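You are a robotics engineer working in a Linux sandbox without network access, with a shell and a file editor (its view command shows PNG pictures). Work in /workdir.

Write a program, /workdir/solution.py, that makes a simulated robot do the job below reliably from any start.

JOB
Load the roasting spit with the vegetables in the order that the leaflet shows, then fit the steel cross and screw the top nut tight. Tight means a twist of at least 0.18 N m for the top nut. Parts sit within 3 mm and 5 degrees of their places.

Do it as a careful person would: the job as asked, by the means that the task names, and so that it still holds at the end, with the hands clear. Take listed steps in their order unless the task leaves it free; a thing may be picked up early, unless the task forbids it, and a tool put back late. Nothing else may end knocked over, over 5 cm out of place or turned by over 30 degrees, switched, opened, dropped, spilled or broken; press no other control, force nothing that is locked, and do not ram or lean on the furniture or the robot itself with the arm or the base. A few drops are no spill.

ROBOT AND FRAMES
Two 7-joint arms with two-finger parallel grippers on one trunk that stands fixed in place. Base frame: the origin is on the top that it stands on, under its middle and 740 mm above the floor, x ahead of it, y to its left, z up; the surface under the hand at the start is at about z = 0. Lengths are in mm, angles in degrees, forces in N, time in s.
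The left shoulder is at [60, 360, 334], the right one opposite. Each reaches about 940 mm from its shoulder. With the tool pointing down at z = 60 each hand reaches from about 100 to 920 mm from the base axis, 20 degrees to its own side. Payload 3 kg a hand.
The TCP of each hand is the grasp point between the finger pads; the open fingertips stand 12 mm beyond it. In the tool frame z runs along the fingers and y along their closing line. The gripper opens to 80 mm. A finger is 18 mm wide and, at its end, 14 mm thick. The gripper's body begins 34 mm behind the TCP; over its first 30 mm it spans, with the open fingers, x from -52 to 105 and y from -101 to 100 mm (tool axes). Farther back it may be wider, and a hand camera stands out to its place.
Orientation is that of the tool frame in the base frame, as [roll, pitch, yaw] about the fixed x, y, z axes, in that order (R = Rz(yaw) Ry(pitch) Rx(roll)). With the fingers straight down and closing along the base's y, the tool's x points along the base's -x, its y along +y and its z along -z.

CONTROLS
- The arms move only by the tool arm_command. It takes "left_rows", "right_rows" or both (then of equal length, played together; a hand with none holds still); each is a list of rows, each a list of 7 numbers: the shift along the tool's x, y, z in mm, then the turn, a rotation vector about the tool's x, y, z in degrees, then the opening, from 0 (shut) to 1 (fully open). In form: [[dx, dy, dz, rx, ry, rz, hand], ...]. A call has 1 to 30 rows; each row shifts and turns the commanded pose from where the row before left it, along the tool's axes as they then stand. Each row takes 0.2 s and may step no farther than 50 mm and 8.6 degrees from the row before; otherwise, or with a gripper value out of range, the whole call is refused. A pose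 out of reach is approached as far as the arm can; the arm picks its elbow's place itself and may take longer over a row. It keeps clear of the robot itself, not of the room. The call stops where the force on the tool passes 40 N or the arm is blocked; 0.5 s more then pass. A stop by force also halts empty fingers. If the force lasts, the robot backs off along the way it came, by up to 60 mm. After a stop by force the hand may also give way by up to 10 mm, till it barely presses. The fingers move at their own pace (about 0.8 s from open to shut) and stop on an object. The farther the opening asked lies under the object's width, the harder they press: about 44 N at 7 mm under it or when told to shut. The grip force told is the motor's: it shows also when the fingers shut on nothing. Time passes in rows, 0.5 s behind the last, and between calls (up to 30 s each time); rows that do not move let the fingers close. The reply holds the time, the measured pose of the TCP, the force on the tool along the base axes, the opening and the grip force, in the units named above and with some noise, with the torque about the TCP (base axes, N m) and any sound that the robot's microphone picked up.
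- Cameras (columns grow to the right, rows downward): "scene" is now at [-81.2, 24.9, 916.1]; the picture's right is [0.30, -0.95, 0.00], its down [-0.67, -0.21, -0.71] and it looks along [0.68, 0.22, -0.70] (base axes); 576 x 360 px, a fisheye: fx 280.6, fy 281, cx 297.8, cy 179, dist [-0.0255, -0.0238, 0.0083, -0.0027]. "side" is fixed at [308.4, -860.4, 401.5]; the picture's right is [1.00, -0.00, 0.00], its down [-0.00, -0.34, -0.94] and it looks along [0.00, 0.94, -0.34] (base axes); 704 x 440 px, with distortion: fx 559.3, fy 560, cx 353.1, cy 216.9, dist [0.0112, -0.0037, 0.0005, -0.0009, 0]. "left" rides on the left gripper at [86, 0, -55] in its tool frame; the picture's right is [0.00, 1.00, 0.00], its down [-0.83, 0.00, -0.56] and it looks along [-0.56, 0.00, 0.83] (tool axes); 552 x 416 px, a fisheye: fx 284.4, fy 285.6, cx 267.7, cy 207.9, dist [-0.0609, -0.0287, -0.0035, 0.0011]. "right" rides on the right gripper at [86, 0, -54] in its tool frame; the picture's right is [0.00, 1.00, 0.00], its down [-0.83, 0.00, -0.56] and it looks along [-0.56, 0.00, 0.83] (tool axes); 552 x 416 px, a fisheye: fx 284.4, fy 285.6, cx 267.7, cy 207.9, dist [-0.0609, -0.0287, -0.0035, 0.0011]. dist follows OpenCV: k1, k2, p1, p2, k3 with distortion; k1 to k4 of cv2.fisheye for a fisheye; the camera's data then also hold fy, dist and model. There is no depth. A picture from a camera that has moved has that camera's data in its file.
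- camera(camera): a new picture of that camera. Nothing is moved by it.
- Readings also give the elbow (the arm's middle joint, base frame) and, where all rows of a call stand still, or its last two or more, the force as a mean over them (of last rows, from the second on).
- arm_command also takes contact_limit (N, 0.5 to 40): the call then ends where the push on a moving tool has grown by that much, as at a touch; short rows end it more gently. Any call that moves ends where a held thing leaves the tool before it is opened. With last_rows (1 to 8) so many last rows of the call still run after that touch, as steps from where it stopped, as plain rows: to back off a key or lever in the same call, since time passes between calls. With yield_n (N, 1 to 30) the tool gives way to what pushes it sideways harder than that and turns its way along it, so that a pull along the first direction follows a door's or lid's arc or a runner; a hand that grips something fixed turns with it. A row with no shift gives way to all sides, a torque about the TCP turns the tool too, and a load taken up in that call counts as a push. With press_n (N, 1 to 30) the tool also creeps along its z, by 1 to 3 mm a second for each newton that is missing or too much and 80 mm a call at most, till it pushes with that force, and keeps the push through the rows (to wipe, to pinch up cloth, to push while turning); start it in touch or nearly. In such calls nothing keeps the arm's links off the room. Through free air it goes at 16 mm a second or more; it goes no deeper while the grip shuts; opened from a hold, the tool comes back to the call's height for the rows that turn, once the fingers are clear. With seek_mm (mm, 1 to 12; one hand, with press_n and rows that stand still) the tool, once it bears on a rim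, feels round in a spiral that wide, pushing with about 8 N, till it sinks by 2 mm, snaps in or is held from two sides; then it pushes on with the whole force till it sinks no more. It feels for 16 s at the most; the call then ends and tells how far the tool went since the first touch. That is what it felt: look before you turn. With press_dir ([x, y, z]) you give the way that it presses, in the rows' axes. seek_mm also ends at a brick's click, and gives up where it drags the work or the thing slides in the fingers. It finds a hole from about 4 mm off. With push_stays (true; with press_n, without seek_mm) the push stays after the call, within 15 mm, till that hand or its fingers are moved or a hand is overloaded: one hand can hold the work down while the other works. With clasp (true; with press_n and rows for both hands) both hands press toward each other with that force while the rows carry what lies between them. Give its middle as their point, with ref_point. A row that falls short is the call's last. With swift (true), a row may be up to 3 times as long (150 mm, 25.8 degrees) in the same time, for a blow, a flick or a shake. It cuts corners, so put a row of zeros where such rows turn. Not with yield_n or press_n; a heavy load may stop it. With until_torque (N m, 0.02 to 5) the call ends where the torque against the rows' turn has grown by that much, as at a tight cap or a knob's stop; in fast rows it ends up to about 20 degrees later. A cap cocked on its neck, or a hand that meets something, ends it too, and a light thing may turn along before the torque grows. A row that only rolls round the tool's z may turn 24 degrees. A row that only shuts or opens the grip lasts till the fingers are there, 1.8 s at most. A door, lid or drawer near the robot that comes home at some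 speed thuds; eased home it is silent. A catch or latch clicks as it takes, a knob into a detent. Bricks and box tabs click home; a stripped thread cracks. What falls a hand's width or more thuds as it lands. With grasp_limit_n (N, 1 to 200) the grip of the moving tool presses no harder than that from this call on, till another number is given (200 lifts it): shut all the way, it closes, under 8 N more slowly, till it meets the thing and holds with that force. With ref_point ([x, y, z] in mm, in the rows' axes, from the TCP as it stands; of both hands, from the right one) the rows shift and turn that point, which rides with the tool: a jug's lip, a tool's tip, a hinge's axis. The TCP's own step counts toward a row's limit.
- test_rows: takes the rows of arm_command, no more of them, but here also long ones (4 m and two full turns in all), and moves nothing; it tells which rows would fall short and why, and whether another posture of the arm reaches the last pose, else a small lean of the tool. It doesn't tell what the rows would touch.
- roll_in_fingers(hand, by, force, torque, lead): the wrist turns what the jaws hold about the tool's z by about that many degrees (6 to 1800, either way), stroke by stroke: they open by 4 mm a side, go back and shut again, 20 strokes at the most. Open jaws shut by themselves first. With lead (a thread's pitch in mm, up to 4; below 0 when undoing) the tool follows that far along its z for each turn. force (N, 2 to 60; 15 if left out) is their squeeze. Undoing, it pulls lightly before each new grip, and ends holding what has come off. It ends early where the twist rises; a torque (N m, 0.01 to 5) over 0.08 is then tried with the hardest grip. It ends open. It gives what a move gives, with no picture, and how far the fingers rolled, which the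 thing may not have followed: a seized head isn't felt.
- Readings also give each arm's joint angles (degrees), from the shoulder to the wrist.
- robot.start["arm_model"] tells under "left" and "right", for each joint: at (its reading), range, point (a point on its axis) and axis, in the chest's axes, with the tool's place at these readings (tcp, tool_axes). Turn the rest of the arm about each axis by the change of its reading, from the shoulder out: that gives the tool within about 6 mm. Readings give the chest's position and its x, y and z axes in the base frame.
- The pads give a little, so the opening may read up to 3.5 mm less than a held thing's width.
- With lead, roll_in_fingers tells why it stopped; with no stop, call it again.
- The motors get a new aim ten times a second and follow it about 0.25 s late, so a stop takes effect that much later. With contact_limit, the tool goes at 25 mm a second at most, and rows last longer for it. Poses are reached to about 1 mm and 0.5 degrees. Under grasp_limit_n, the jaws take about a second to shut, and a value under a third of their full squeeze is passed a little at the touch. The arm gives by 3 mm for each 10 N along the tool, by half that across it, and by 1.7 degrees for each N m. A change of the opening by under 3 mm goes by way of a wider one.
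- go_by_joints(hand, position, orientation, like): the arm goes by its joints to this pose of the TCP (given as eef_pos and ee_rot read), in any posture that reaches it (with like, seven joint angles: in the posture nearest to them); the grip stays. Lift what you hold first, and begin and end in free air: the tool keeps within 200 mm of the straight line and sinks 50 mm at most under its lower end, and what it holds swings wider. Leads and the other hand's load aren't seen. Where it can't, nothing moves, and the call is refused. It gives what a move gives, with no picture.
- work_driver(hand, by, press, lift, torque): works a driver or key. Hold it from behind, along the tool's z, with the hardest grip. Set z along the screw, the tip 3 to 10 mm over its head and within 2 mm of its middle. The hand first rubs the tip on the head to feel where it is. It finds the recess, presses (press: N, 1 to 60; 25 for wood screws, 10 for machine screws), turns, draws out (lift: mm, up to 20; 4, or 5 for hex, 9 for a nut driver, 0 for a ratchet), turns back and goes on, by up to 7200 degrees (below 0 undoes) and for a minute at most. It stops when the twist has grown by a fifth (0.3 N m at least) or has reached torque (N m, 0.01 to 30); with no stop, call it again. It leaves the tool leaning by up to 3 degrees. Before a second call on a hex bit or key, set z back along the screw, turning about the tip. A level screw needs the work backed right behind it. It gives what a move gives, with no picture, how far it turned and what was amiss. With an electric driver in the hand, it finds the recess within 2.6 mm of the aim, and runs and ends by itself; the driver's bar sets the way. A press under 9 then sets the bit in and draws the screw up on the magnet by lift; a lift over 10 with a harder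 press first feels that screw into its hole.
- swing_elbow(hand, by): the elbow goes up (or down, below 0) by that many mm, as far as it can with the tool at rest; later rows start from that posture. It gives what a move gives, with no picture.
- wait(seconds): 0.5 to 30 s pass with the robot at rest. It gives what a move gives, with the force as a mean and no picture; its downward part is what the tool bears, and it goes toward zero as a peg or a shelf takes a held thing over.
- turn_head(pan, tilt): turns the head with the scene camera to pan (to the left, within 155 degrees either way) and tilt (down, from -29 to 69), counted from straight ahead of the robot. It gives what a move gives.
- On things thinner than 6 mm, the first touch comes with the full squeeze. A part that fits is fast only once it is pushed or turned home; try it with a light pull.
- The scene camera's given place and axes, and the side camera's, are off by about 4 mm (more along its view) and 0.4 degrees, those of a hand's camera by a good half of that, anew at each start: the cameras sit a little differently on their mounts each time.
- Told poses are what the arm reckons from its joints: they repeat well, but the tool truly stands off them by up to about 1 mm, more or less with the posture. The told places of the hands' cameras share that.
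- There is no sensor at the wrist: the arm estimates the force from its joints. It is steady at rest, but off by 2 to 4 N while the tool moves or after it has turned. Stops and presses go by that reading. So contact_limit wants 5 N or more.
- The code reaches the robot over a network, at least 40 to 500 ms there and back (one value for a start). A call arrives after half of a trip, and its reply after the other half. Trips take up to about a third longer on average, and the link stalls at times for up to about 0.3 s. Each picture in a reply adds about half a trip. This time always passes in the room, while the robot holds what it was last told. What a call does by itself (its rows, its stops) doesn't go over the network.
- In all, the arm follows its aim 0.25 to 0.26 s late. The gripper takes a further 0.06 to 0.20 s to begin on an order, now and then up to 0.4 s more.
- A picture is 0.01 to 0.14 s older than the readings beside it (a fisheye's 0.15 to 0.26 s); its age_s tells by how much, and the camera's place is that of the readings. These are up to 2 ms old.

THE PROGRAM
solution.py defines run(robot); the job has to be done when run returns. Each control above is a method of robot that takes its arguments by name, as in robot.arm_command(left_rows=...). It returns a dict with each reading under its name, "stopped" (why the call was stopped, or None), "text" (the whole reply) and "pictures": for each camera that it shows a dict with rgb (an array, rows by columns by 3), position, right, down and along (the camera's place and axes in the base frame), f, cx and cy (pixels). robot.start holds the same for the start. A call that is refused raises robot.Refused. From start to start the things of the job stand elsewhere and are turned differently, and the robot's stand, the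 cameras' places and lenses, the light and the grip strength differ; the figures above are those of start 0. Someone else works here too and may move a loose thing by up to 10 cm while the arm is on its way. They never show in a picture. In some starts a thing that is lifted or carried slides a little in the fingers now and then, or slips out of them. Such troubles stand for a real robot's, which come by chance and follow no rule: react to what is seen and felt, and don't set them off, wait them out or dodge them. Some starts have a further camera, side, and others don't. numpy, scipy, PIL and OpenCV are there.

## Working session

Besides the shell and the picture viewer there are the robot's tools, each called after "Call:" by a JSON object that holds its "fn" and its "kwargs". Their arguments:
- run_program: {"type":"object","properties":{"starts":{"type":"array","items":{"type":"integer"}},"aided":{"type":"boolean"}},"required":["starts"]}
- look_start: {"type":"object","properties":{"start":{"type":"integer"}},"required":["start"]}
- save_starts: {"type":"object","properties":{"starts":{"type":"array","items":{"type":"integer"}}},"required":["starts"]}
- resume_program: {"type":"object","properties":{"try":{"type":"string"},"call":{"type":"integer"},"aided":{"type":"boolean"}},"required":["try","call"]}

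Start 0 reads:
clock: 0.0
left_eef_pos: [445.7, 469.3, 252.2]
left_ee_rot: [-180.0, 0.1, -180.0]
left_force: [0.0, 0.0, 0.0]
left_moment: [0.0, 0.0, 0.0]
left_gripper_width: 79.9
left_grasp_force: 0.0
left_joint angles: [-17.6, -19.1, 1.8, 151.9, 0.8, 47.1, -16.4]
left_elbow: [36.9, 350.0, 660.0]
right_eef_pos: [555.9, 63.9, 291.2]
right_ee_rot: [180.0, 0.0, -180.0]
right_force: [0.0, 0.0, 0.0]
right_moment: [0.0, 0.0, 0.0]
right_gripper_width: 79.9
right_grasp_force: 0.2
right_joint angles: [36.5, 20.1, 4.7, 97.5, -1.8, 62.4, 41.6]
right_elbow: [204.8, -244.1, 602.1]
chest position: [0.1, 0.1, 334.0]
chest axes: [[1.0, -0.0002, 0.0], [0.0002, 1.0, 0.0], [0.0, 0.0, 1.0]]
head pan, tilt: [17.5, 44.4]
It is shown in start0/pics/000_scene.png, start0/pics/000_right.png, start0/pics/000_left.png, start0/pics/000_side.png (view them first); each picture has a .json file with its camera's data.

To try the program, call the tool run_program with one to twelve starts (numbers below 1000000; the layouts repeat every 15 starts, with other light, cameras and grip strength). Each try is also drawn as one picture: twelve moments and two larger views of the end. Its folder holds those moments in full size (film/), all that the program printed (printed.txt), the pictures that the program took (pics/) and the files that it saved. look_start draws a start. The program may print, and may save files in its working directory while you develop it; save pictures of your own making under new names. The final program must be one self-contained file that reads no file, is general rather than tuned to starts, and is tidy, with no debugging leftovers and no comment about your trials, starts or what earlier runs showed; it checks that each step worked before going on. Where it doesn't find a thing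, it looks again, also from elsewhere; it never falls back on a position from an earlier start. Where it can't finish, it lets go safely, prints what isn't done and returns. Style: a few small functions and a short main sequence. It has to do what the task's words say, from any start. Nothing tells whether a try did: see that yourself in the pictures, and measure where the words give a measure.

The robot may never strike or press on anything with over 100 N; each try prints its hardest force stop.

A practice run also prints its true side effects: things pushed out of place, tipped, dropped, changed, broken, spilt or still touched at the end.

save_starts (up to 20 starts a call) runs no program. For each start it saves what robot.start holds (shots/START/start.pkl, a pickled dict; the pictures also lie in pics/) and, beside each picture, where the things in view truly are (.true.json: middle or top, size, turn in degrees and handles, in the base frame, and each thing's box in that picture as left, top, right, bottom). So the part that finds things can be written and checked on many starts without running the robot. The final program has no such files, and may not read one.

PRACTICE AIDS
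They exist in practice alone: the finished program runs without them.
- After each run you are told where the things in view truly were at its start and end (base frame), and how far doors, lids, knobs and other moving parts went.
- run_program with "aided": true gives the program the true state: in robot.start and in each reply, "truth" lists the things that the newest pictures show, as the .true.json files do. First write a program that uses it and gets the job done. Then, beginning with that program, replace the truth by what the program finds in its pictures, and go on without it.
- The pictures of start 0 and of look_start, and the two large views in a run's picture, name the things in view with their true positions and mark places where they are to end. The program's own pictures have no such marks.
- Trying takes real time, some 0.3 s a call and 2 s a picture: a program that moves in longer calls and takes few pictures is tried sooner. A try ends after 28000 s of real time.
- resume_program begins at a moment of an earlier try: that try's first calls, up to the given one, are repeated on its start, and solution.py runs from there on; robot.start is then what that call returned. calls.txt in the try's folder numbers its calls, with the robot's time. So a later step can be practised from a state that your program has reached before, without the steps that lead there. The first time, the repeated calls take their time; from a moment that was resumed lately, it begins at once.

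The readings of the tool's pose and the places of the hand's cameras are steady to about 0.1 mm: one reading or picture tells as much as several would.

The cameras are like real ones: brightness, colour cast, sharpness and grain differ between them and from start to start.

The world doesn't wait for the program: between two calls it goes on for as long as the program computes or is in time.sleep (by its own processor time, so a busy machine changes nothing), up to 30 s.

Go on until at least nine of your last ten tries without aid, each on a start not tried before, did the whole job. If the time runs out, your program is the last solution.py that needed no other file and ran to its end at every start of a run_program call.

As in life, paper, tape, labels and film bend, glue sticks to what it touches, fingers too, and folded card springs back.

```bash
cd /workdir; ls -laR . | head -50; cat start0/pics/*.json; nproc; free -g; python3 -c "import cv2, scipy, numpy; print(cv2.__version__, scipy.__version__, numpy.__version__)"; pip list 2>/dev/null
```

```text
.:
total 16
drwxr-xr-x  4 agent agent 4096 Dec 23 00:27 .
drwxr-xr-x 22 root  root  4096 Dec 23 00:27 ..
drwxr-xr-x  2 agent agent 4096 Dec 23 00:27 pics
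drwxr-xr-x  3 agent agent 4096 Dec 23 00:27 start0

./pics:
total 8
drwxr-xr-x 2 agent agent 4096 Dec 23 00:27 .
drwxr-xr-x 4 agent agent 4096 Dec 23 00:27 ..

./start0:
total 12
drwxr-xr-x 3 agent agent 4096 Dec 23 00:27 .
drwxr-xr-x 4 agent agent 4096 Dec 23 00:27 ..
drwxr-xr-x 2 agent agent 4096 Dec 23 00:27 pics

./start0/pics:
total 1244
drwxr-xr-x 2 agent agent   4096 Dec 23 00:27 .
drwxr-xr-x 3 agent agent   4096 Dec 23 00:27 ..
-rw-r--r-- 1 agent agent    268 Jan  1  1970 000_left.json
-rw-r--r-- 1 agent agent 238893 Jan  1  1970 000_left.png
-rw-r--r-- 1 agent agent    271 Jan  1  1970 000_right.json
-rw-r--r-- 1 agent agent 314850 Jan  1  1970 000_right.png
-rw-r--r-- 1 agent agent    272 Jan  1  1970 000_scene.json
-rw-r--r-- 1 agent agent 278725 Jan  1  1970 000_scene.png
-rw-r--r-- 1 agent agent    271 Jan  1  1970 000_side.json
-rw-r--r-- 1 agent agent 408587 Jan  1  1970 000_side.png
{"position": [358.8, 469.4, 307.0], "right": [-0.0, 1.0, -0.001], "down": [0.8252, 0.0005, 0.5648], "along": [0.5648, -0.0009, -0.8252], "f": 284.4, "cx": 267.7, "cy": 207.9, "fy": 285.6, "dist": [-0.0609, -0.0287, -0.0035, 0.0011], "model": "fisheye", "age_s": 0.227}{"position": [470.3, 64.9, 346.2], "right": [0.0007, 1.0, -0.0002], "down": [0.8262, -0.0005, 0.5635], "along": [0.5635, -0.0005, -0.8262], "f": 284.4, "cx": 267.7, "cy": 207.9, "fy": 285.6, "dist": [-0.0609, -0.0287, -0.0035, 0.0011], "model": "fisheye", "age_s": 0.201}{"position": [-81.2, 24.9, 916.1], "right": [0.3011, -0.9536, 0.0], "down": [-0.6672, -0.2107, -0.7145], "along": [0.6813, 0.2151, -0.6997], "f": 280.6, "cx": 297.8, "cy": 179.0, "fy": 281.0, "dist": [-0.0255, -0.0238, 0.0083, -0.0027], "model": "fisheye", "age_s": 0.238}{"position": [308.4, -860.4, 401.5], "right": [1.0, -0.004, 0.0], "down": [-0.0014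, -0.3372, -0.9414], "along": [0.0038, 0.9414, -0.3372], "f": 559.3, "cx": 353.1, "cy": 216.9, "fy": 560.0, "dist": [0.0112, -0.0037, 0.0005, -0.0009, 0], "model": "radial", "age_s": 0.023}2
               total        used        free      shared  buff/cache   available
Mem:               3           0           3           0           0           3
Swap:              0           0           0
4.12.0 1.16.1 2.3.5
```

View /workdir/start0/pics/000_scene.png

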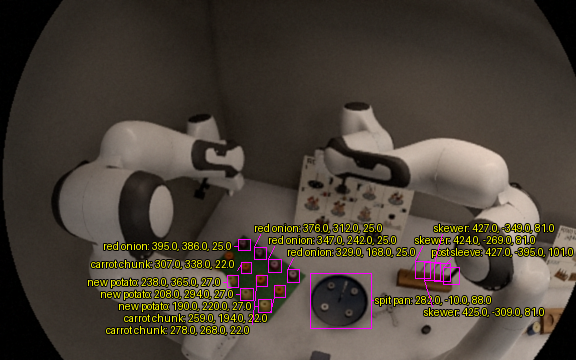

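View /workdir/start0/pics/000_right.png

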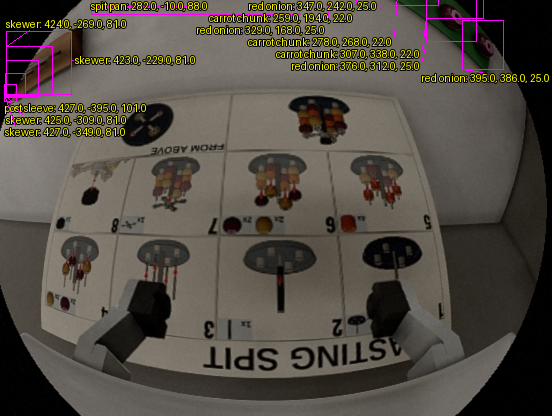

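View /workdir/start0/pics/000_left.png

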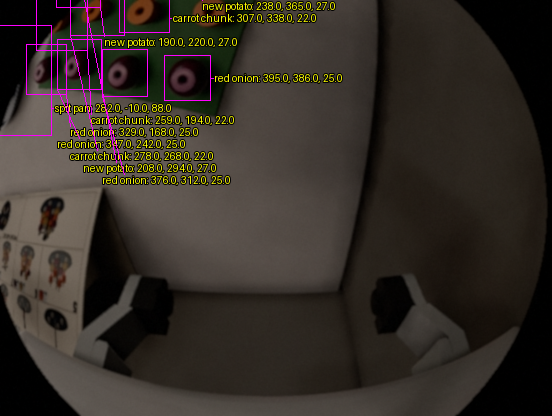

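View /workdir/start0/pics/000_side.png

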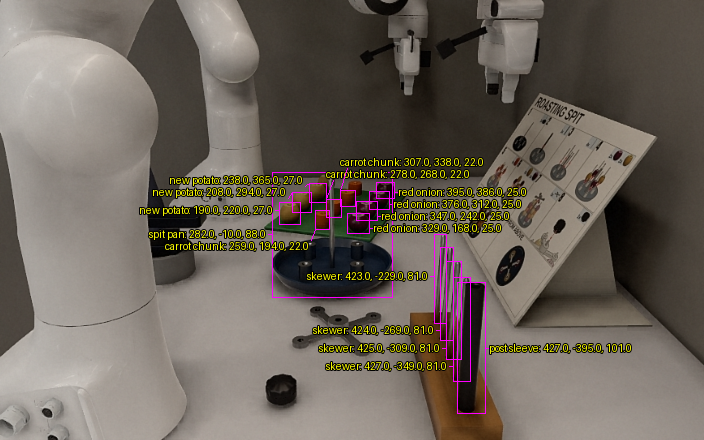

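Call:
{"fn": "save_starts", "kwargs": {"starts": [0,1,2,3,4,5,6,7,8,9,10,11,12,13,14,15,16,17,18,19]}}

```text
shots/0: start.pkl, pics/000_scene.true.json, pics/000_right.true.json, pics/000_left.true.json, pics/000_side.true.json
shots/1: start.pkl, pics/000_scene.true.json, pics/000_right.true.json, pics/000_left.true.json, pics/000_side.true.json
shots/2: start.pkl, pics/000_scene.true.json, pics/000_right.true.json, pics/000_left.true.json, pics/000_side.true.json
shots/3: start.pkl, pics/000_scene.true.json, pics/000_right.true.json, pics/000_left.true.json, pics/000_side.true.json
shots/4: start.pkl, pics/000_scene.true.json, pics/000_right.true.json, pics/000_left.true.json, pics/000_side.true.json
shots/5: start.pkl, pics/000_scene.true.json, pics/000_right.true.json, pics/000_left.true.json, pics/000_side.true.json
shots/6: start.pkl, pics/000_scene.true.json, pics/000_right.true.json, pics/000_left.true.json, pics/000_side.true.json
shots/7: start.pkl, pics/000_scene.true.json, pics/000_right.true.json, pics/000_left.true.json, pics/000_side.true.json
shots/8: start.pkl, pics/000_scene.true.json, pics/000_right.true.json, pics/000_left.true.json, pics/000_side.true.json
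shots/9: start.pkl, pics/000_scene.true.json, pics/000_right.true.json, pics/000_left.true.json, pics/000_side.true.json
shots/10: start.pkl, pics/000_scene.true.json, pics/000_right.true.json, pics/000_left.true.json, pics/000_side.true.json
shots/11: start.pkl, pics/000_scene.true.json, pics/000_right.true.json, pics/000_left.true.json, pics/000_side.true.json
shots/12: start.pkl, pics/000_scene.true.json, pics/000_right.true.json, pics/000_left.true.json, pics/000_side.true.json
shots/13: start.pkl, pics/000_scene.true.json, pics/000_right.true.json, pics/000_left.true.json, pics/000_side.true.json
shots/14: start.pkl, pics/000_scene.true.json, pics/000_right.true.json, pics/000_left.true.json, pics/000_side.true.json
shots/15: start.pkl, pics/000_scene.true.json, pics/000_right.true.json, pics/000_left.true.json, pics/000_side.true.json
shots/16: start.pkl, pics/000_scene.true.json, pics/000_right.true.json, pics/000_left.true.json, pics/000_side.true.json
shots/17: start.pkl, pics/000_scene.true.json, pics/000_right.true.json, pics/000_left.true.json, pics/000_side.true.json
shots/18: start.pkl, pics/000_scene.true.json, pics/000_right.true.json, pics/000_left.true.json, pics/000_side.true.json
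shots/19: start.pkl, pics/000_scene.true.json, pics/000_right.true.json, pics/000_left.true.json, pics/000_side.true.json
```

```bash
cd /workdir; ls shots/0 shots/0/pics; for c in scene side; do cat shots/0/pics/000_$c.true.json; echo; done; python3 -c "
import pickle
s=pickle.load(open('shots/0/start.pkl','rb'))
for k,v in s.items():
    if k=='pictures':
        for c,p in v.items(): print(c,{a:(b.shape if a=='rgb' else b) for a,b in p.items()})
    else: print(repr(k),v)
"
```

```text
shots/0:
pics
start.pkl

shots/0/pics:
000_left.json
000_left.png
000_left.true.json
000_right.json
000_right.png
000_right.true.json
000_scene.json
000_scene.png
000_scene.true.json
000_side.json
000_side.png
000_side.true.json
{"time_s": 0.0, "things": [{"name": "spit pan", "centre": [282.0, -10.0, 88.0], "size": [198.0, 198.0, 176.0], "yaw": -91.0, "tilt": 0, "foot_top_z": [0.0, 176.0], "box": [310, 273, 371, 328]}, {"name": "post sleeve", "centre": [427.0, -395.0, 101.0], "size": [18.0, 18.0, 135.0], "yaw": -88.0, "tilt": 0, "foot_top_z": [34.0, 169.0], "box": [443, 267, 459, 284]}, {"name": "skewer", "centre": [423.0, -229.0, 81.0], "size": [6.0, 6.0, 150.0], "yaw": -88.0, "tilt": 2, "foot_top_z": [6.0, 156.0]}, {"name": "new potato", "centre": [190.0, 220.0, 27.0], "size": [39.0, 39.0, 38.0], "yaw": -108.0, "tilt": 0, "foot_top_z": [8.0, 46.0], "box": [258, 299, 271, 312]}, {"name": "carrot chunk", "centre": [259.0, 194.0, 22.0], "size": [33.0, 33.0, 28.0], "yaw": -108.0, "tilt": 0, "foot_top_z": [8.0, 36.0], "box": [274, 285, 285, 297]}, {"name": "red onion", "centre": [329.0, 168.0, 25.0], "size": [40.0, 40.0, 34.0], "yaw": -108.0, "tilt": 0, "foot_top_z": [8.0, 42.0], "box": [287, 269, 299, 282]}, {"name": "skewer", "centre": [424.0, -269.0, 81.0], "size": [6.0, 6.0, 150.0],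 "yaw": -88.0, "tilt": 2, "foot_top_z": [6.0, 156.0], "box": [415, 261, 430, 278]}, {"name": "red onion", "centre": [347.0, 242.0, 25.0], "size": [40.0, 40.0, 34.0], "yaw": -28.0, "tilt": 0, "foot_top_z": [8.0, 42.0], "box": [268, 259, 281, 272]}, {"name": "carrot chunk", "centre": [278.0, 268.0, 22.0], "size": [33.0, 33.0, 28.0], "yaw": -28.0, "tilt": 0, "foot_top_z": [8.0, 36.0], "box": [256, 275, 267, 286]}, {"name": "new potato", "centre": [208.0, 294.0, 27.0], "size": [39.0, 39.0, 38.0], "yaw": -28.0, "tilt": 0, "foot_top_z": [8.0, 46.0], "box": [240, 288, 253, 300]}, {"name": "skewer", "centre": [425.0, -309.0, 81.0], "size": [6.0, 6.0, 150.0], "yaw": -88.0, "tilt": 2, "foot_top_z": [6.0, 156.0], "box": [424, 262, 440, 280]}, {"name": "new potato", "centre": [238.0, 365.0, 27.0], "size": [39.0, 39.0, 38.0], "yaw": 52.0, "tilt": 0, "foot_top_z": [8.0, 46.0], "box": [227, 275, 238, 287]}, {"name": "carrot chunk", "centre": [307.0, 338.0, 22.0], "size": [33.0, 33.0, 28.0], "yaw": 52.0, "tilt": 0, "foot_top_z": [8.0, 36.0], "box": [241, 262, 251, 273]}, {"name": "red onion", "centre": [376.0, 312.0, 25.0], "size": [40.0, 40.0, 34.0], "yaw": 52.0, "tilt": 0, "foot_top_z": [8.0, 42.0], "box": [254, 247, 266, 259]}, {"name": "skewer", "centre": [427.0, -349.0, 81.0], "size": [6.0, 6.0, 150.0], "yaw": -88.0, "tilt": 2, "foot_top_z": [6.0, 156.0], "box": [434, 263, 450, 281]}, {"name": "red onion", "centre": [395.0, 386.0, 25.0], "size": [40.0, 40.0, 34.0], "yaw": 132.0, "tilt": 0, "foot_top_z": [8.0, 42.0], "box": [238, 239, 250, 250]}]}
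{"time_s": 0.0, "things": [{"name": "spit pan", "centre": [282.0, -10.0, 88.0], "size": [198.0, 198.0, 176.0], "yaw": -91.0, "tilt": 0, "foot_top_z": [0.0, 176.0], "box": [272, 172, 392, 297]}, {"name": "post sleeve", "centre": [427.0, -395.0, 101.0], "size": [18.0, 18.0, 135.0], "yaw": -88.0, "tilt": 0, "foot_top_z": [34.0, 169.0], "box": [457, 282, 485, 413]}, {"name": "skewer", "centre": [423.0, -229.0, 81.0], "size": [6.0, 6.0, 150.0], "yaw": -88.0, "tilt": 2, "foot_top_z": [6.0, 156.0], "box": [434, 234, 446, 323]}, {"name": "new potato", "centre": [190.0, 220.0, 27.0], "size": [39.0, 39.0, 38.0], "yaw": -108.0, "tilt": 0, "foot_top_z": [8.0, 46.0], "box": [279, 202, 300, 224]}, {"name": "carrot chunk", "centre": [259.0, 194.0, 22.0], "size": [33.0, 33.0, 28.0], "yaw": -108.0, "tilt": 0, "foot_top_z": [8.0, 36.0], "box": [315, 210, 329, 229]}, {"name": "red onion", "centre": [329.0, 168.0, 25.0], "size": [40.0, 40.0, 34.0], "yaw": -108.0, "tilt": 0, "foot_top_z": [8.0, 42.0], "box": [347, 213, 369, 233]}, {"name": "skewer", "centre": [424.0, -269.0, 81.0], "size": [6.0, 6.0, 150.0], "yaw": -88.0, "tilt": 2, "foot_top_z": [6.0, 156.0], "box": [440, 247, 453, 340]}, {"name": "red onion", "centre": [347.0, 242.0, 25.0], "size": [40.0, 40.0, 34.0], "yaw": -28.0, "tilt": 0, "foot_top_z": [8.0, 42.0], "box": [356, 201, 377, 220]}, {"name": "carrot chunk", "centre": [278.0, 268.0, 22.0], "size": [33.0, 33.0, 28.0], "yaw": -28.0, "tilt": 0, "foot_top_z": [8.0, 36.0], "box": [326, 199, 341, 217]}, {"name": "new potato", "centre": [208.0, 294.0, 27.0], "size": [39.0, 39.0, 38.0], "yaw": -28.0, "tilt": 0, "foot_top_z": [8.0, 46.0], "box": [292, 192, 311, 212]}, {"name": "skewer", "centre": [425.0, -309.0, 81.0], "size": [6.0, 6.0, 150.0], "yaw": -88.0, "tilt": 2, "foot_top_z":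 [6.0, 156.0], "box": [446, 261, 461, 359]}, {"name": "new potato", "centre": [238.0, 365.0, 27.0], "size": [39.0, 39.0, 38.0], "yaw": 52.0, "tilt": 0, "foot_top_z": [8.0, 46.0], "box": [309, 183, 326, 202]}, {"name": "carrot chunk", "centre": [307.0, 338.0, 22.0], "size": [33.0, 33.0, 28.0], "yaw": 52.0, "tilt": 0, "foot_top_z": [8.0, 36.0], "box": [340, 190, 355, 206]}, {"name": "red onion", "centre": [376.0, 312.0, 25.0], "size": [40.0, 40.0, 34.0], "yaw": 52.0, "tilt": 0, "foot_top_z": [8.0, 42.0], "box": [369, 191, 389, 209]}, {"name": "skewer", "centre": [427.0, -349.0, 81.0], "size": [6.0, 6.0, 150.0], "yaw": -88.0, "tilt": 2, "foot_top_z": [6.0, 156.0], "box": [453, 277, 470, 381]}, {"name": "red onion", "centre": [395.0, 386.0, 25.0], "size": [40.0, 40.0, 34.0], "yaw": 132.0, "tilt": 0, "foot_top_z": [8.0, 42.0], "box": [376, 182, 394, 198]}]}
'stopped' None
'text' clock: 0.0
left_eef_pos: [445.7, 469.3, 252.2]
left_ee_rot: [-180.0, 0.1, -180.0]
left_force: [0.0, 0.0, 0.0]
left_moment: [0.0, 0.0, 0.0]
left_gripper_width: 79.9
left_grasp_force: 0.0
left_joint angles: [-17.6, -19.1, 1.8, 151.9, 0.8, 47.1, -16.4]
left_elbow: [36.9, 350.0, 660.0]
right_eef_pos: [555.9, 63.9, 291.2]
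right_ee_rot: [180.0, 0.0, -180.0]
right_force: [0.0, 0.0, 0.0]
right_moment: [0.0, 0.0, 0.0]
right_gripper_width: 79.9
right_grasp_force: 0.2
right_joint angles: [36.5, 20.1, 4.7, 97.5, -1.8, 62.4, 41.6]
right_elbow: [204.8, -244.1, 602.1]
chest position: [0.1, 0.1, 334.0]
chest axes: [[1.0, -0.0002, 0.0], [0.0002, 1.0, 0.0], [0.0, 0.0, 1.0]]
head pan, tilt: [17.5, 44.4]
'clock' 0.0
'left_eef_pos' [445.7, 469.3, 252.2]
'left_ee_rot' [-180.0, 0.1, -180.0]
'left_force' [0.0, 0.0, 0.0]
'left_moment' [0.0, 0.0, 0.0]
'left_gripper_width' 79.9
'left_grasp_force' 0.0
'left_joint angles' [-17.6, -19.1, 1.8, 151.9, 0.8, 47.1, -16.4]
'left_elbow' [36.9, 350.0, 660.0]
'right_eef_pos' [555.9, 63.9, 291.2]
'right_ee_rot' [180.0, 0.0, -180.0]
'right_force' [0.0, 0.0, 0.0]
'right_moment' [0.0, 0.0, 0.0]
'right_gripper_width' 79.9
'right_grasp_force' 0.2
'right_joint angles' [36.5, 20.1, 4.7, 97.5, -1.8, 62.4, 41.6]
'right_elbow' [204.8, -244.1, 602.1]
'chest position' [0.1, 0.1, 334.0]
'chest axes' [[1.0, -0.0002, 0.0], [0.0002, 1.0, 0.0], [0.0, 0.0, 1.0]]
'head pan, tilt' [17.5, 44.4]
scene {'position': array([-81.2,  24.9, 916.1]), 'right': array([ 0.3011, -0.9536,  0.    ]), 'down': array([-0.6672, -0.2107, -0.7145]), 'along': array([ 0.6813,  0.2151, -0.6997]), 'f': 280.6, 'cx': 297.8, 'cy': 179.0, 'fy': 281.0, 'dist': array([-0.0255, -0.0238,  0.0083, -0.0027]), 'model': 'fisheye', 'age_s': 0.238, 'rgb': (360, 576, 3)}
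right {'position': array([470.3,  64.9, 346.2]), 'right': array([ 7.e-04,  1.e+00, -2.e-04]), 'down': array([ 8.262e-01, -5.000e-04,  5.635e-01]), 'along': array([ 5.635e-01, -5.000e-04, -8.262e-01]), 'f': 284.4, 'cx': 267.7, 'cy': 207.9, 'fy': 285.6, 'dist': array([-0.0609, -0.0287, -0.0035,  0.0011]), 'model': 'fisheye', 'age_s': 0.201, 'rgb': (416, 552, 3)}
left {'position': array([358.8, 469.4, 307. ]), 'right': array([-0.   ,  1.   , -0.001]), 'down': array([8.252e-01, 5.000e-04, 5.648e-01]), 'along': array([ 0.5648, -0.0009, -0.8252]), 'f': 284.4, 'cx': 267.7, 'cy': 207.9, 'fy': 285.6, 'dist': array([-0.0609, -0.0287, -0.0035,  0.0011]), 'model': 'fisheye', 'age_s': 0.227, 'rgb': (416, 552, 3)}
side {'position': array([ 308.4, -860.4,  401.5]), 'right': array([ 1.   , -0.004,  0.   ]), 'down': array([-0.0014, -0.3372, -0.9414]), 'along': array([ 0.0038,  0.9414, -0.3372]), 'f': 559.3, 'cx': 353.1, 'cy': 216.9, 'fy': 560.0, 'dist': array([ 0.0112, -0.0037,  0.0005, -0.0009,  0.    ]), 'model': 'radial', 'age_s': 0.023, 'rgb': (440, 704, 3)}
'arm_model' {'left': {'at': [-17.55, -19.05, 1.76, 151.9, 0.84, 47.05, -16.42], 'range': [[-164.0, 164.0], [-99.0, 99.0], [-164.0, 164.0], [6.0, 174.0], [-164.0, 164.0], [-33.0, 179.0], [-209.0, 119.0]], 'point': [[60.0, 360.0, 0.0], [60.0, 360.0, 0.0], [-38.4, 328.9, 298.7], [36.7, 350.0, 325.6], [360.9, 444.4, 124.9], [360.9, 444.4, 124.9], [445.5, 469.3, 18.1]], 'axis': [[0.0, 0.0, -1.0], [-0.3016, 0.9534, 0.0], [0.3112, 0.0985, -0.9452], [-0.2738, 0.9617, 0.01], [-0.7032, -0.2073, 0.6801], [-0.2835, 0.959, -0.0008], [-0.0018, 0.0003, 1.0]], 'slides': [False, False, False, False, False, False, False], 'tcp': [445.6, 469.3, -81.9], 'tool_axes': [[-1.0, -0.0009, -0.0018], [-0.0009, 1.0, -0.0003], [0.0018, -0.0003, -1.0]]}, 'right':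 {'at': [36.45, 20.12, 4.65, 97.49, -1.8, 62.43, 41.63], 'range': [[-164.0, 164.0], [-99.0, 99.0], [-164.0, 164.0], [6.0, 174.0], [-164.0, 164.0], [-33.0, 179.0], [-209.0, 119.0]], 'point': [[60.0, -360.0, 0.0], [60.0, -360.0, 0.0], [147.4, -295.4, 296.8], [205.5, -244.2, 268.5], [490.2, 5.6, 164.1], [490.2, 5.6, 164.1], [555.9, 64.1, 57.1]], 'axis': [[0.0, 0.0, 1.0], [-0.5942, 0.8043, 0.0], [0.2766, 0.2043, 0.939], [-0.6535, 0.7564, 0.0279], [0.6625, 0.5894, -0.4623], [-0.6646, 0.7472, 0.0001], [0.0004, 0.0005, -1.0]], 'slides': [False, False, False, False, False, False, False], 'tcp': [556.0, 64.2, -42.9], 'tool_axes': [[-1.0, -0.0004, -0.0004], [-0.0004, 1.0, 0.0005], [0.0004, 0.0005, -1.0]]}}
```

```bash
cd /workdir; mkdir -p dev v; cat > dev/mont.py <<'E'
import pickle, numpy as np, cv2, json,sys
def load(i): return pickle.load(open(f'/workdir/shots/{i}/start.pkl','rb'))
if __name__=='__main__':
  for cam in ['scene','side']:
    ims=[]
    for i in range(15):
        s=load(i)
        if cam in s['pictures']:
            im=s['pictures'][cam]['rgb'][...,::-1].copy()
        else: im=np.zeros((440,704,3),np.uint8)
        im=cv2.resize(im,(576,360))
        cv2.putText(im,str(i),(5,25),0,0.9,(0,255,255),2)
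        ims.append(im)
    cv2.imwrite(f'/workdir/v/m_{cam}.png',np.vstack([np.hstack(ims[r*3:r*3+3]) for r in range(5)]))
  for i in range(20):
    s=load(i); print(i,{c:(p['rgb'].shape[:2],p['f'],p['model'],p['position'].round().tolist()) for c,p in s['pictures'].items() if c!='left'}, s['left_eef_pos'],s['right_eef_pos'],s['head pan, tilt'])
E
python3 dev/mont.py
```

```text
0 {'scene': ((360, 576), 280.6, 'fisheye', [-81.0, 25.0, 916.0]), 'right': ((416, 552), 284.4, 'fisheye', [470.0, 65.0, 346.0]), 'side': ((440, 704), 559.3, 'radial', [308.0, -860.0, 402.0])} [445.7, 469.3, 252.2] [555.9, 63.9, 291.2] [17.5, 44.4]
1 {'scene': ((360, 576), 280.6, 'fisheye', [-104.0, 8.0, 886.0]), 'right': ((416, 552), 284.4, 'fisheye', [492.0, 58.0, 384.0]), 'side': ((440, 704), 554.7, 'radial', [453.0, -839.0, 481.0])} [455.6, 493.6, 302.5] [578.7, 58.6, 328.7] [8.3, 68.8]
2 {'scene': ((360, 576), 280.6, 'fisheye', [-104.0, 1.0, 886.0]), 'right': ((416, 552), 284.4, 'fisheye', [510.0, 47.0, 365.0]), 'side': ((440, 704), 473.2, 'radial', [168.0, -773.0, 522.0])} [471.6, 478.2, 327.4] [594.9, 47.5, 310.4] [0.6, 68.8]
3 {'scene': ((360, 576), 280.6, 'fisheye', [-109.0, 24.0, 886.0]), 'right': ((416, 552), 284.4, 'fisheye', [463.0, 49.0, 357.0]), 'side': ((440, 704), 521.5, 'radial', [168.0, -819.0, 445.0])} [426.2, 478.6, 352.8] [549.1, 49.0, 302.4] [25.6, 68.8]
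4 {'scene': ((360, 576), 280.6, 'fisheye', [-106.0, 15.0, 886.0]), 'right': ((416, 552), 284.4, 'fisheye', [485.0, 62.0, 385.0]), 'side': ((440, 704), 521.7, 'radial', [338.0, -818.0, 395.0])} [327.5, 453.9, 351.2] [569.8, 61.8, 330.0] [15.1, 68.8]
5 {'scene': ((360, 576), 280.6, 'fisheye', [-95.0, 7.0, 894.0]), 'right': ((416, 552), 284.4, 'fisheye', [469.0, 76.0, 354.0]), 'side': ((440, 704), 590.0, 'radial', [255.0, -1163.0, 541.0])} [369.0, 414.7, 273.5] [554.9, 75.3, 299.0] [5.8, 61.6]
6 {'scene': ((360, 576), 280.6, 'fisheye', [-98.0, 18.0, 893.0]), 'right': ((416, 552), 284.4, 'fisheye', [399.0, 36.0, 324.0]), 'side': ((440, 704), 590.0, 'radial', [565.0, -1128.0, 501.0])} [429.7, 464.1, 286.7] [484.6, 35.2, 268.6] [15.9, 62.0]
7 {'scene': ((360, 576), 280.6, 'fisheye', [-106.0, 49.0, 902.0]), 'right': ((416, 552), 284.4, 'fisheye', [509.0, 102.0, 351.0]), 'side': ((440, 704), 483.7, 'radial', [412.0, -499.0, 525.0])} [399.0, 505.0, 311.0] [594.0, 101.4, 295.6] [42.0, 54.5]
8 {'scene': ((360, 576), 280.6, 'fisheye', [-80.0, 22.0, 917.0]), 'right': ((416, 552), 284.4, 'fisheye', [485.0, 74.0, 400.0]), 'side': ((440, 704), 566.9, 'radial', [543.0, -526.0, 400.0])} [357.3, 488.1, 243.0] [570.7, 74.7, 344.4] [15.1, 43.8]
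9 {'scene': ((360, 576), 280.6, 'fisheye', [-116.0, 35.0, 886.0]), 'right': ((416, 552), 284.4, 'fisheye', [472.0, 45.0, 374.0]), 'side': ((440, 704), 519.2, 'radial', [441.0, -580.0, 529.0])} [423.7, 500.5, 352.5] [557.9, 45.0, 318.4] [38.5, 68.8]
10 {'scene': ((360, 576), 280.6, 'fisheye', [-104.0, -6.0, 886.0]), 'right': ((416, 552), 284.4, 'fisheye', [471.0, 58.0, 341.0]), 'side': ((440, 704), 590.0, 'radial', [346.0, -1600.0, 537.0])} [361.3, 472.8, 352.7] [556.7, 58.9, 285.3] [-6.6, 68.8]
11 {'scene': ((360, 576), 280.6, 'fisheye', [-103.0, -2.0, 885.0]), 'right': ((416, 552), 284.4, 'fisheye', [432.0, 36.0, 298.0]), 'side': ((440, 704), 500.3, 'radial', [150.0, -847.0, 478.0])} [336.2, 448.5, 298.0] [517.6, 36.5, 243.2] [-1.7, 68.8]
12 {'scene': ((360, 576), 280.6, 'fisheye', [-104.0, 3.0, 886.0]), 'right': ((416, 552), 284.4, 'fisheye', [537.0, 26.0, 313.0]), 'side': ((440, 704), 556.2, 'radial', [309.0, -782.0, 348.0])} [376.1, 464.0, 309.4] [623.4, 26.1, 258.3] [2.7, 68.8]
13 {'scene': ((360, 576), 280.6, 'fisheye', [-96.0, -12.0, 893.0]), 'right': ((416, 552), 284.4, 'fisheye', [400.0, 1.0, 313.0]), 'side': ((440, 704), 590.0, 'radial', [347.0, -1178.0, 490.0])} [415.8, 462.2, 251.6] [485.3, 1.3, 258.3] [-10.5, 62.2]
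14 {'scene': ((360, 576), 280.6, 'fisheye', [-104.0, 6.0, 886.0]), 'right': ((416, 552), 284.4, 'fisheye', [448.0, 5.0, 365.0]), 'side': ((440, 704), 590.0, 'radial', [171.0, -852.0, 349.0])} [381.4, 470.1, 302.6] [533.4, 5.8, 310.3] [6.0, 68.8]
15 {'scene': ((360, 576), 280.6, 'fisheye', [-98.0, -14.0, 892.0]), 'right': ((416, 552), 284.4, 'fisheye', [505.0, 116.0, 308.0]), 'side': ((440, 704), 562.5, 'radial', [368.0, -854.0, 389.0])} [346.7, 400.6, 338.5] [591.1, 116.3, 252.3] [-12.7, 63.2]
16 {'scene': ((360, 576), 280.6, 'fisheye', [-98.0, 15.0, 892.0]), 'right': ((416, 552), 284.4, 'fisheye', [516.0, 85.0, 323.0]), 'side': ((440, 704), 469.8, 'radial', [101.0, -814.0, 562.0])} [456.9, 483.2, 352.9] [601.0, 85.1, 268.2] [13.9, 63.2]
17 {'scene': ((360, 576), 280.6, 'fisheye', [-91.0, 2.0, 897.0]), 'right': ((416, 552), 284.4, 'fisheye', [488.0, 106.0, 339.0]), 'side': ((440, 704), 590.0, 'radial', [402.0, -1151.0, 418.0])} [331.3, 461.4, 290.1] [573.2, 105.9, 283.7] [1.6, 58.5]
18 {'scene': ((360, 576), 280.6, 'fisheye', [-82.0, -12.0, 910.0]), 'right': ((416, 552), 284.4, 'fisheye', [398.0, 35.0, 318.0]), 'side': ((440, 704), 544.1, 'radial', [573.0, -746.0, 451.0])} [346.0, 440.4, 283.6] [483.8, 34.9, 262.8] [-9.1, 48.4]
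19 {'scene': ((360, 576), 280.6, 'fisheye', [-105.0, 12.0, 886.0]), 'right': ((416, 552), 284.4, 'fisheye', [534.0, 52.0, 395.0]), 'side': ((440, 704), 514.0, 'radial', [343.0, -803.0, 502.0])} [456.8, 492.8, 340.7] [620.5, 51.4, 339.8] [12.8, 68.8]
```

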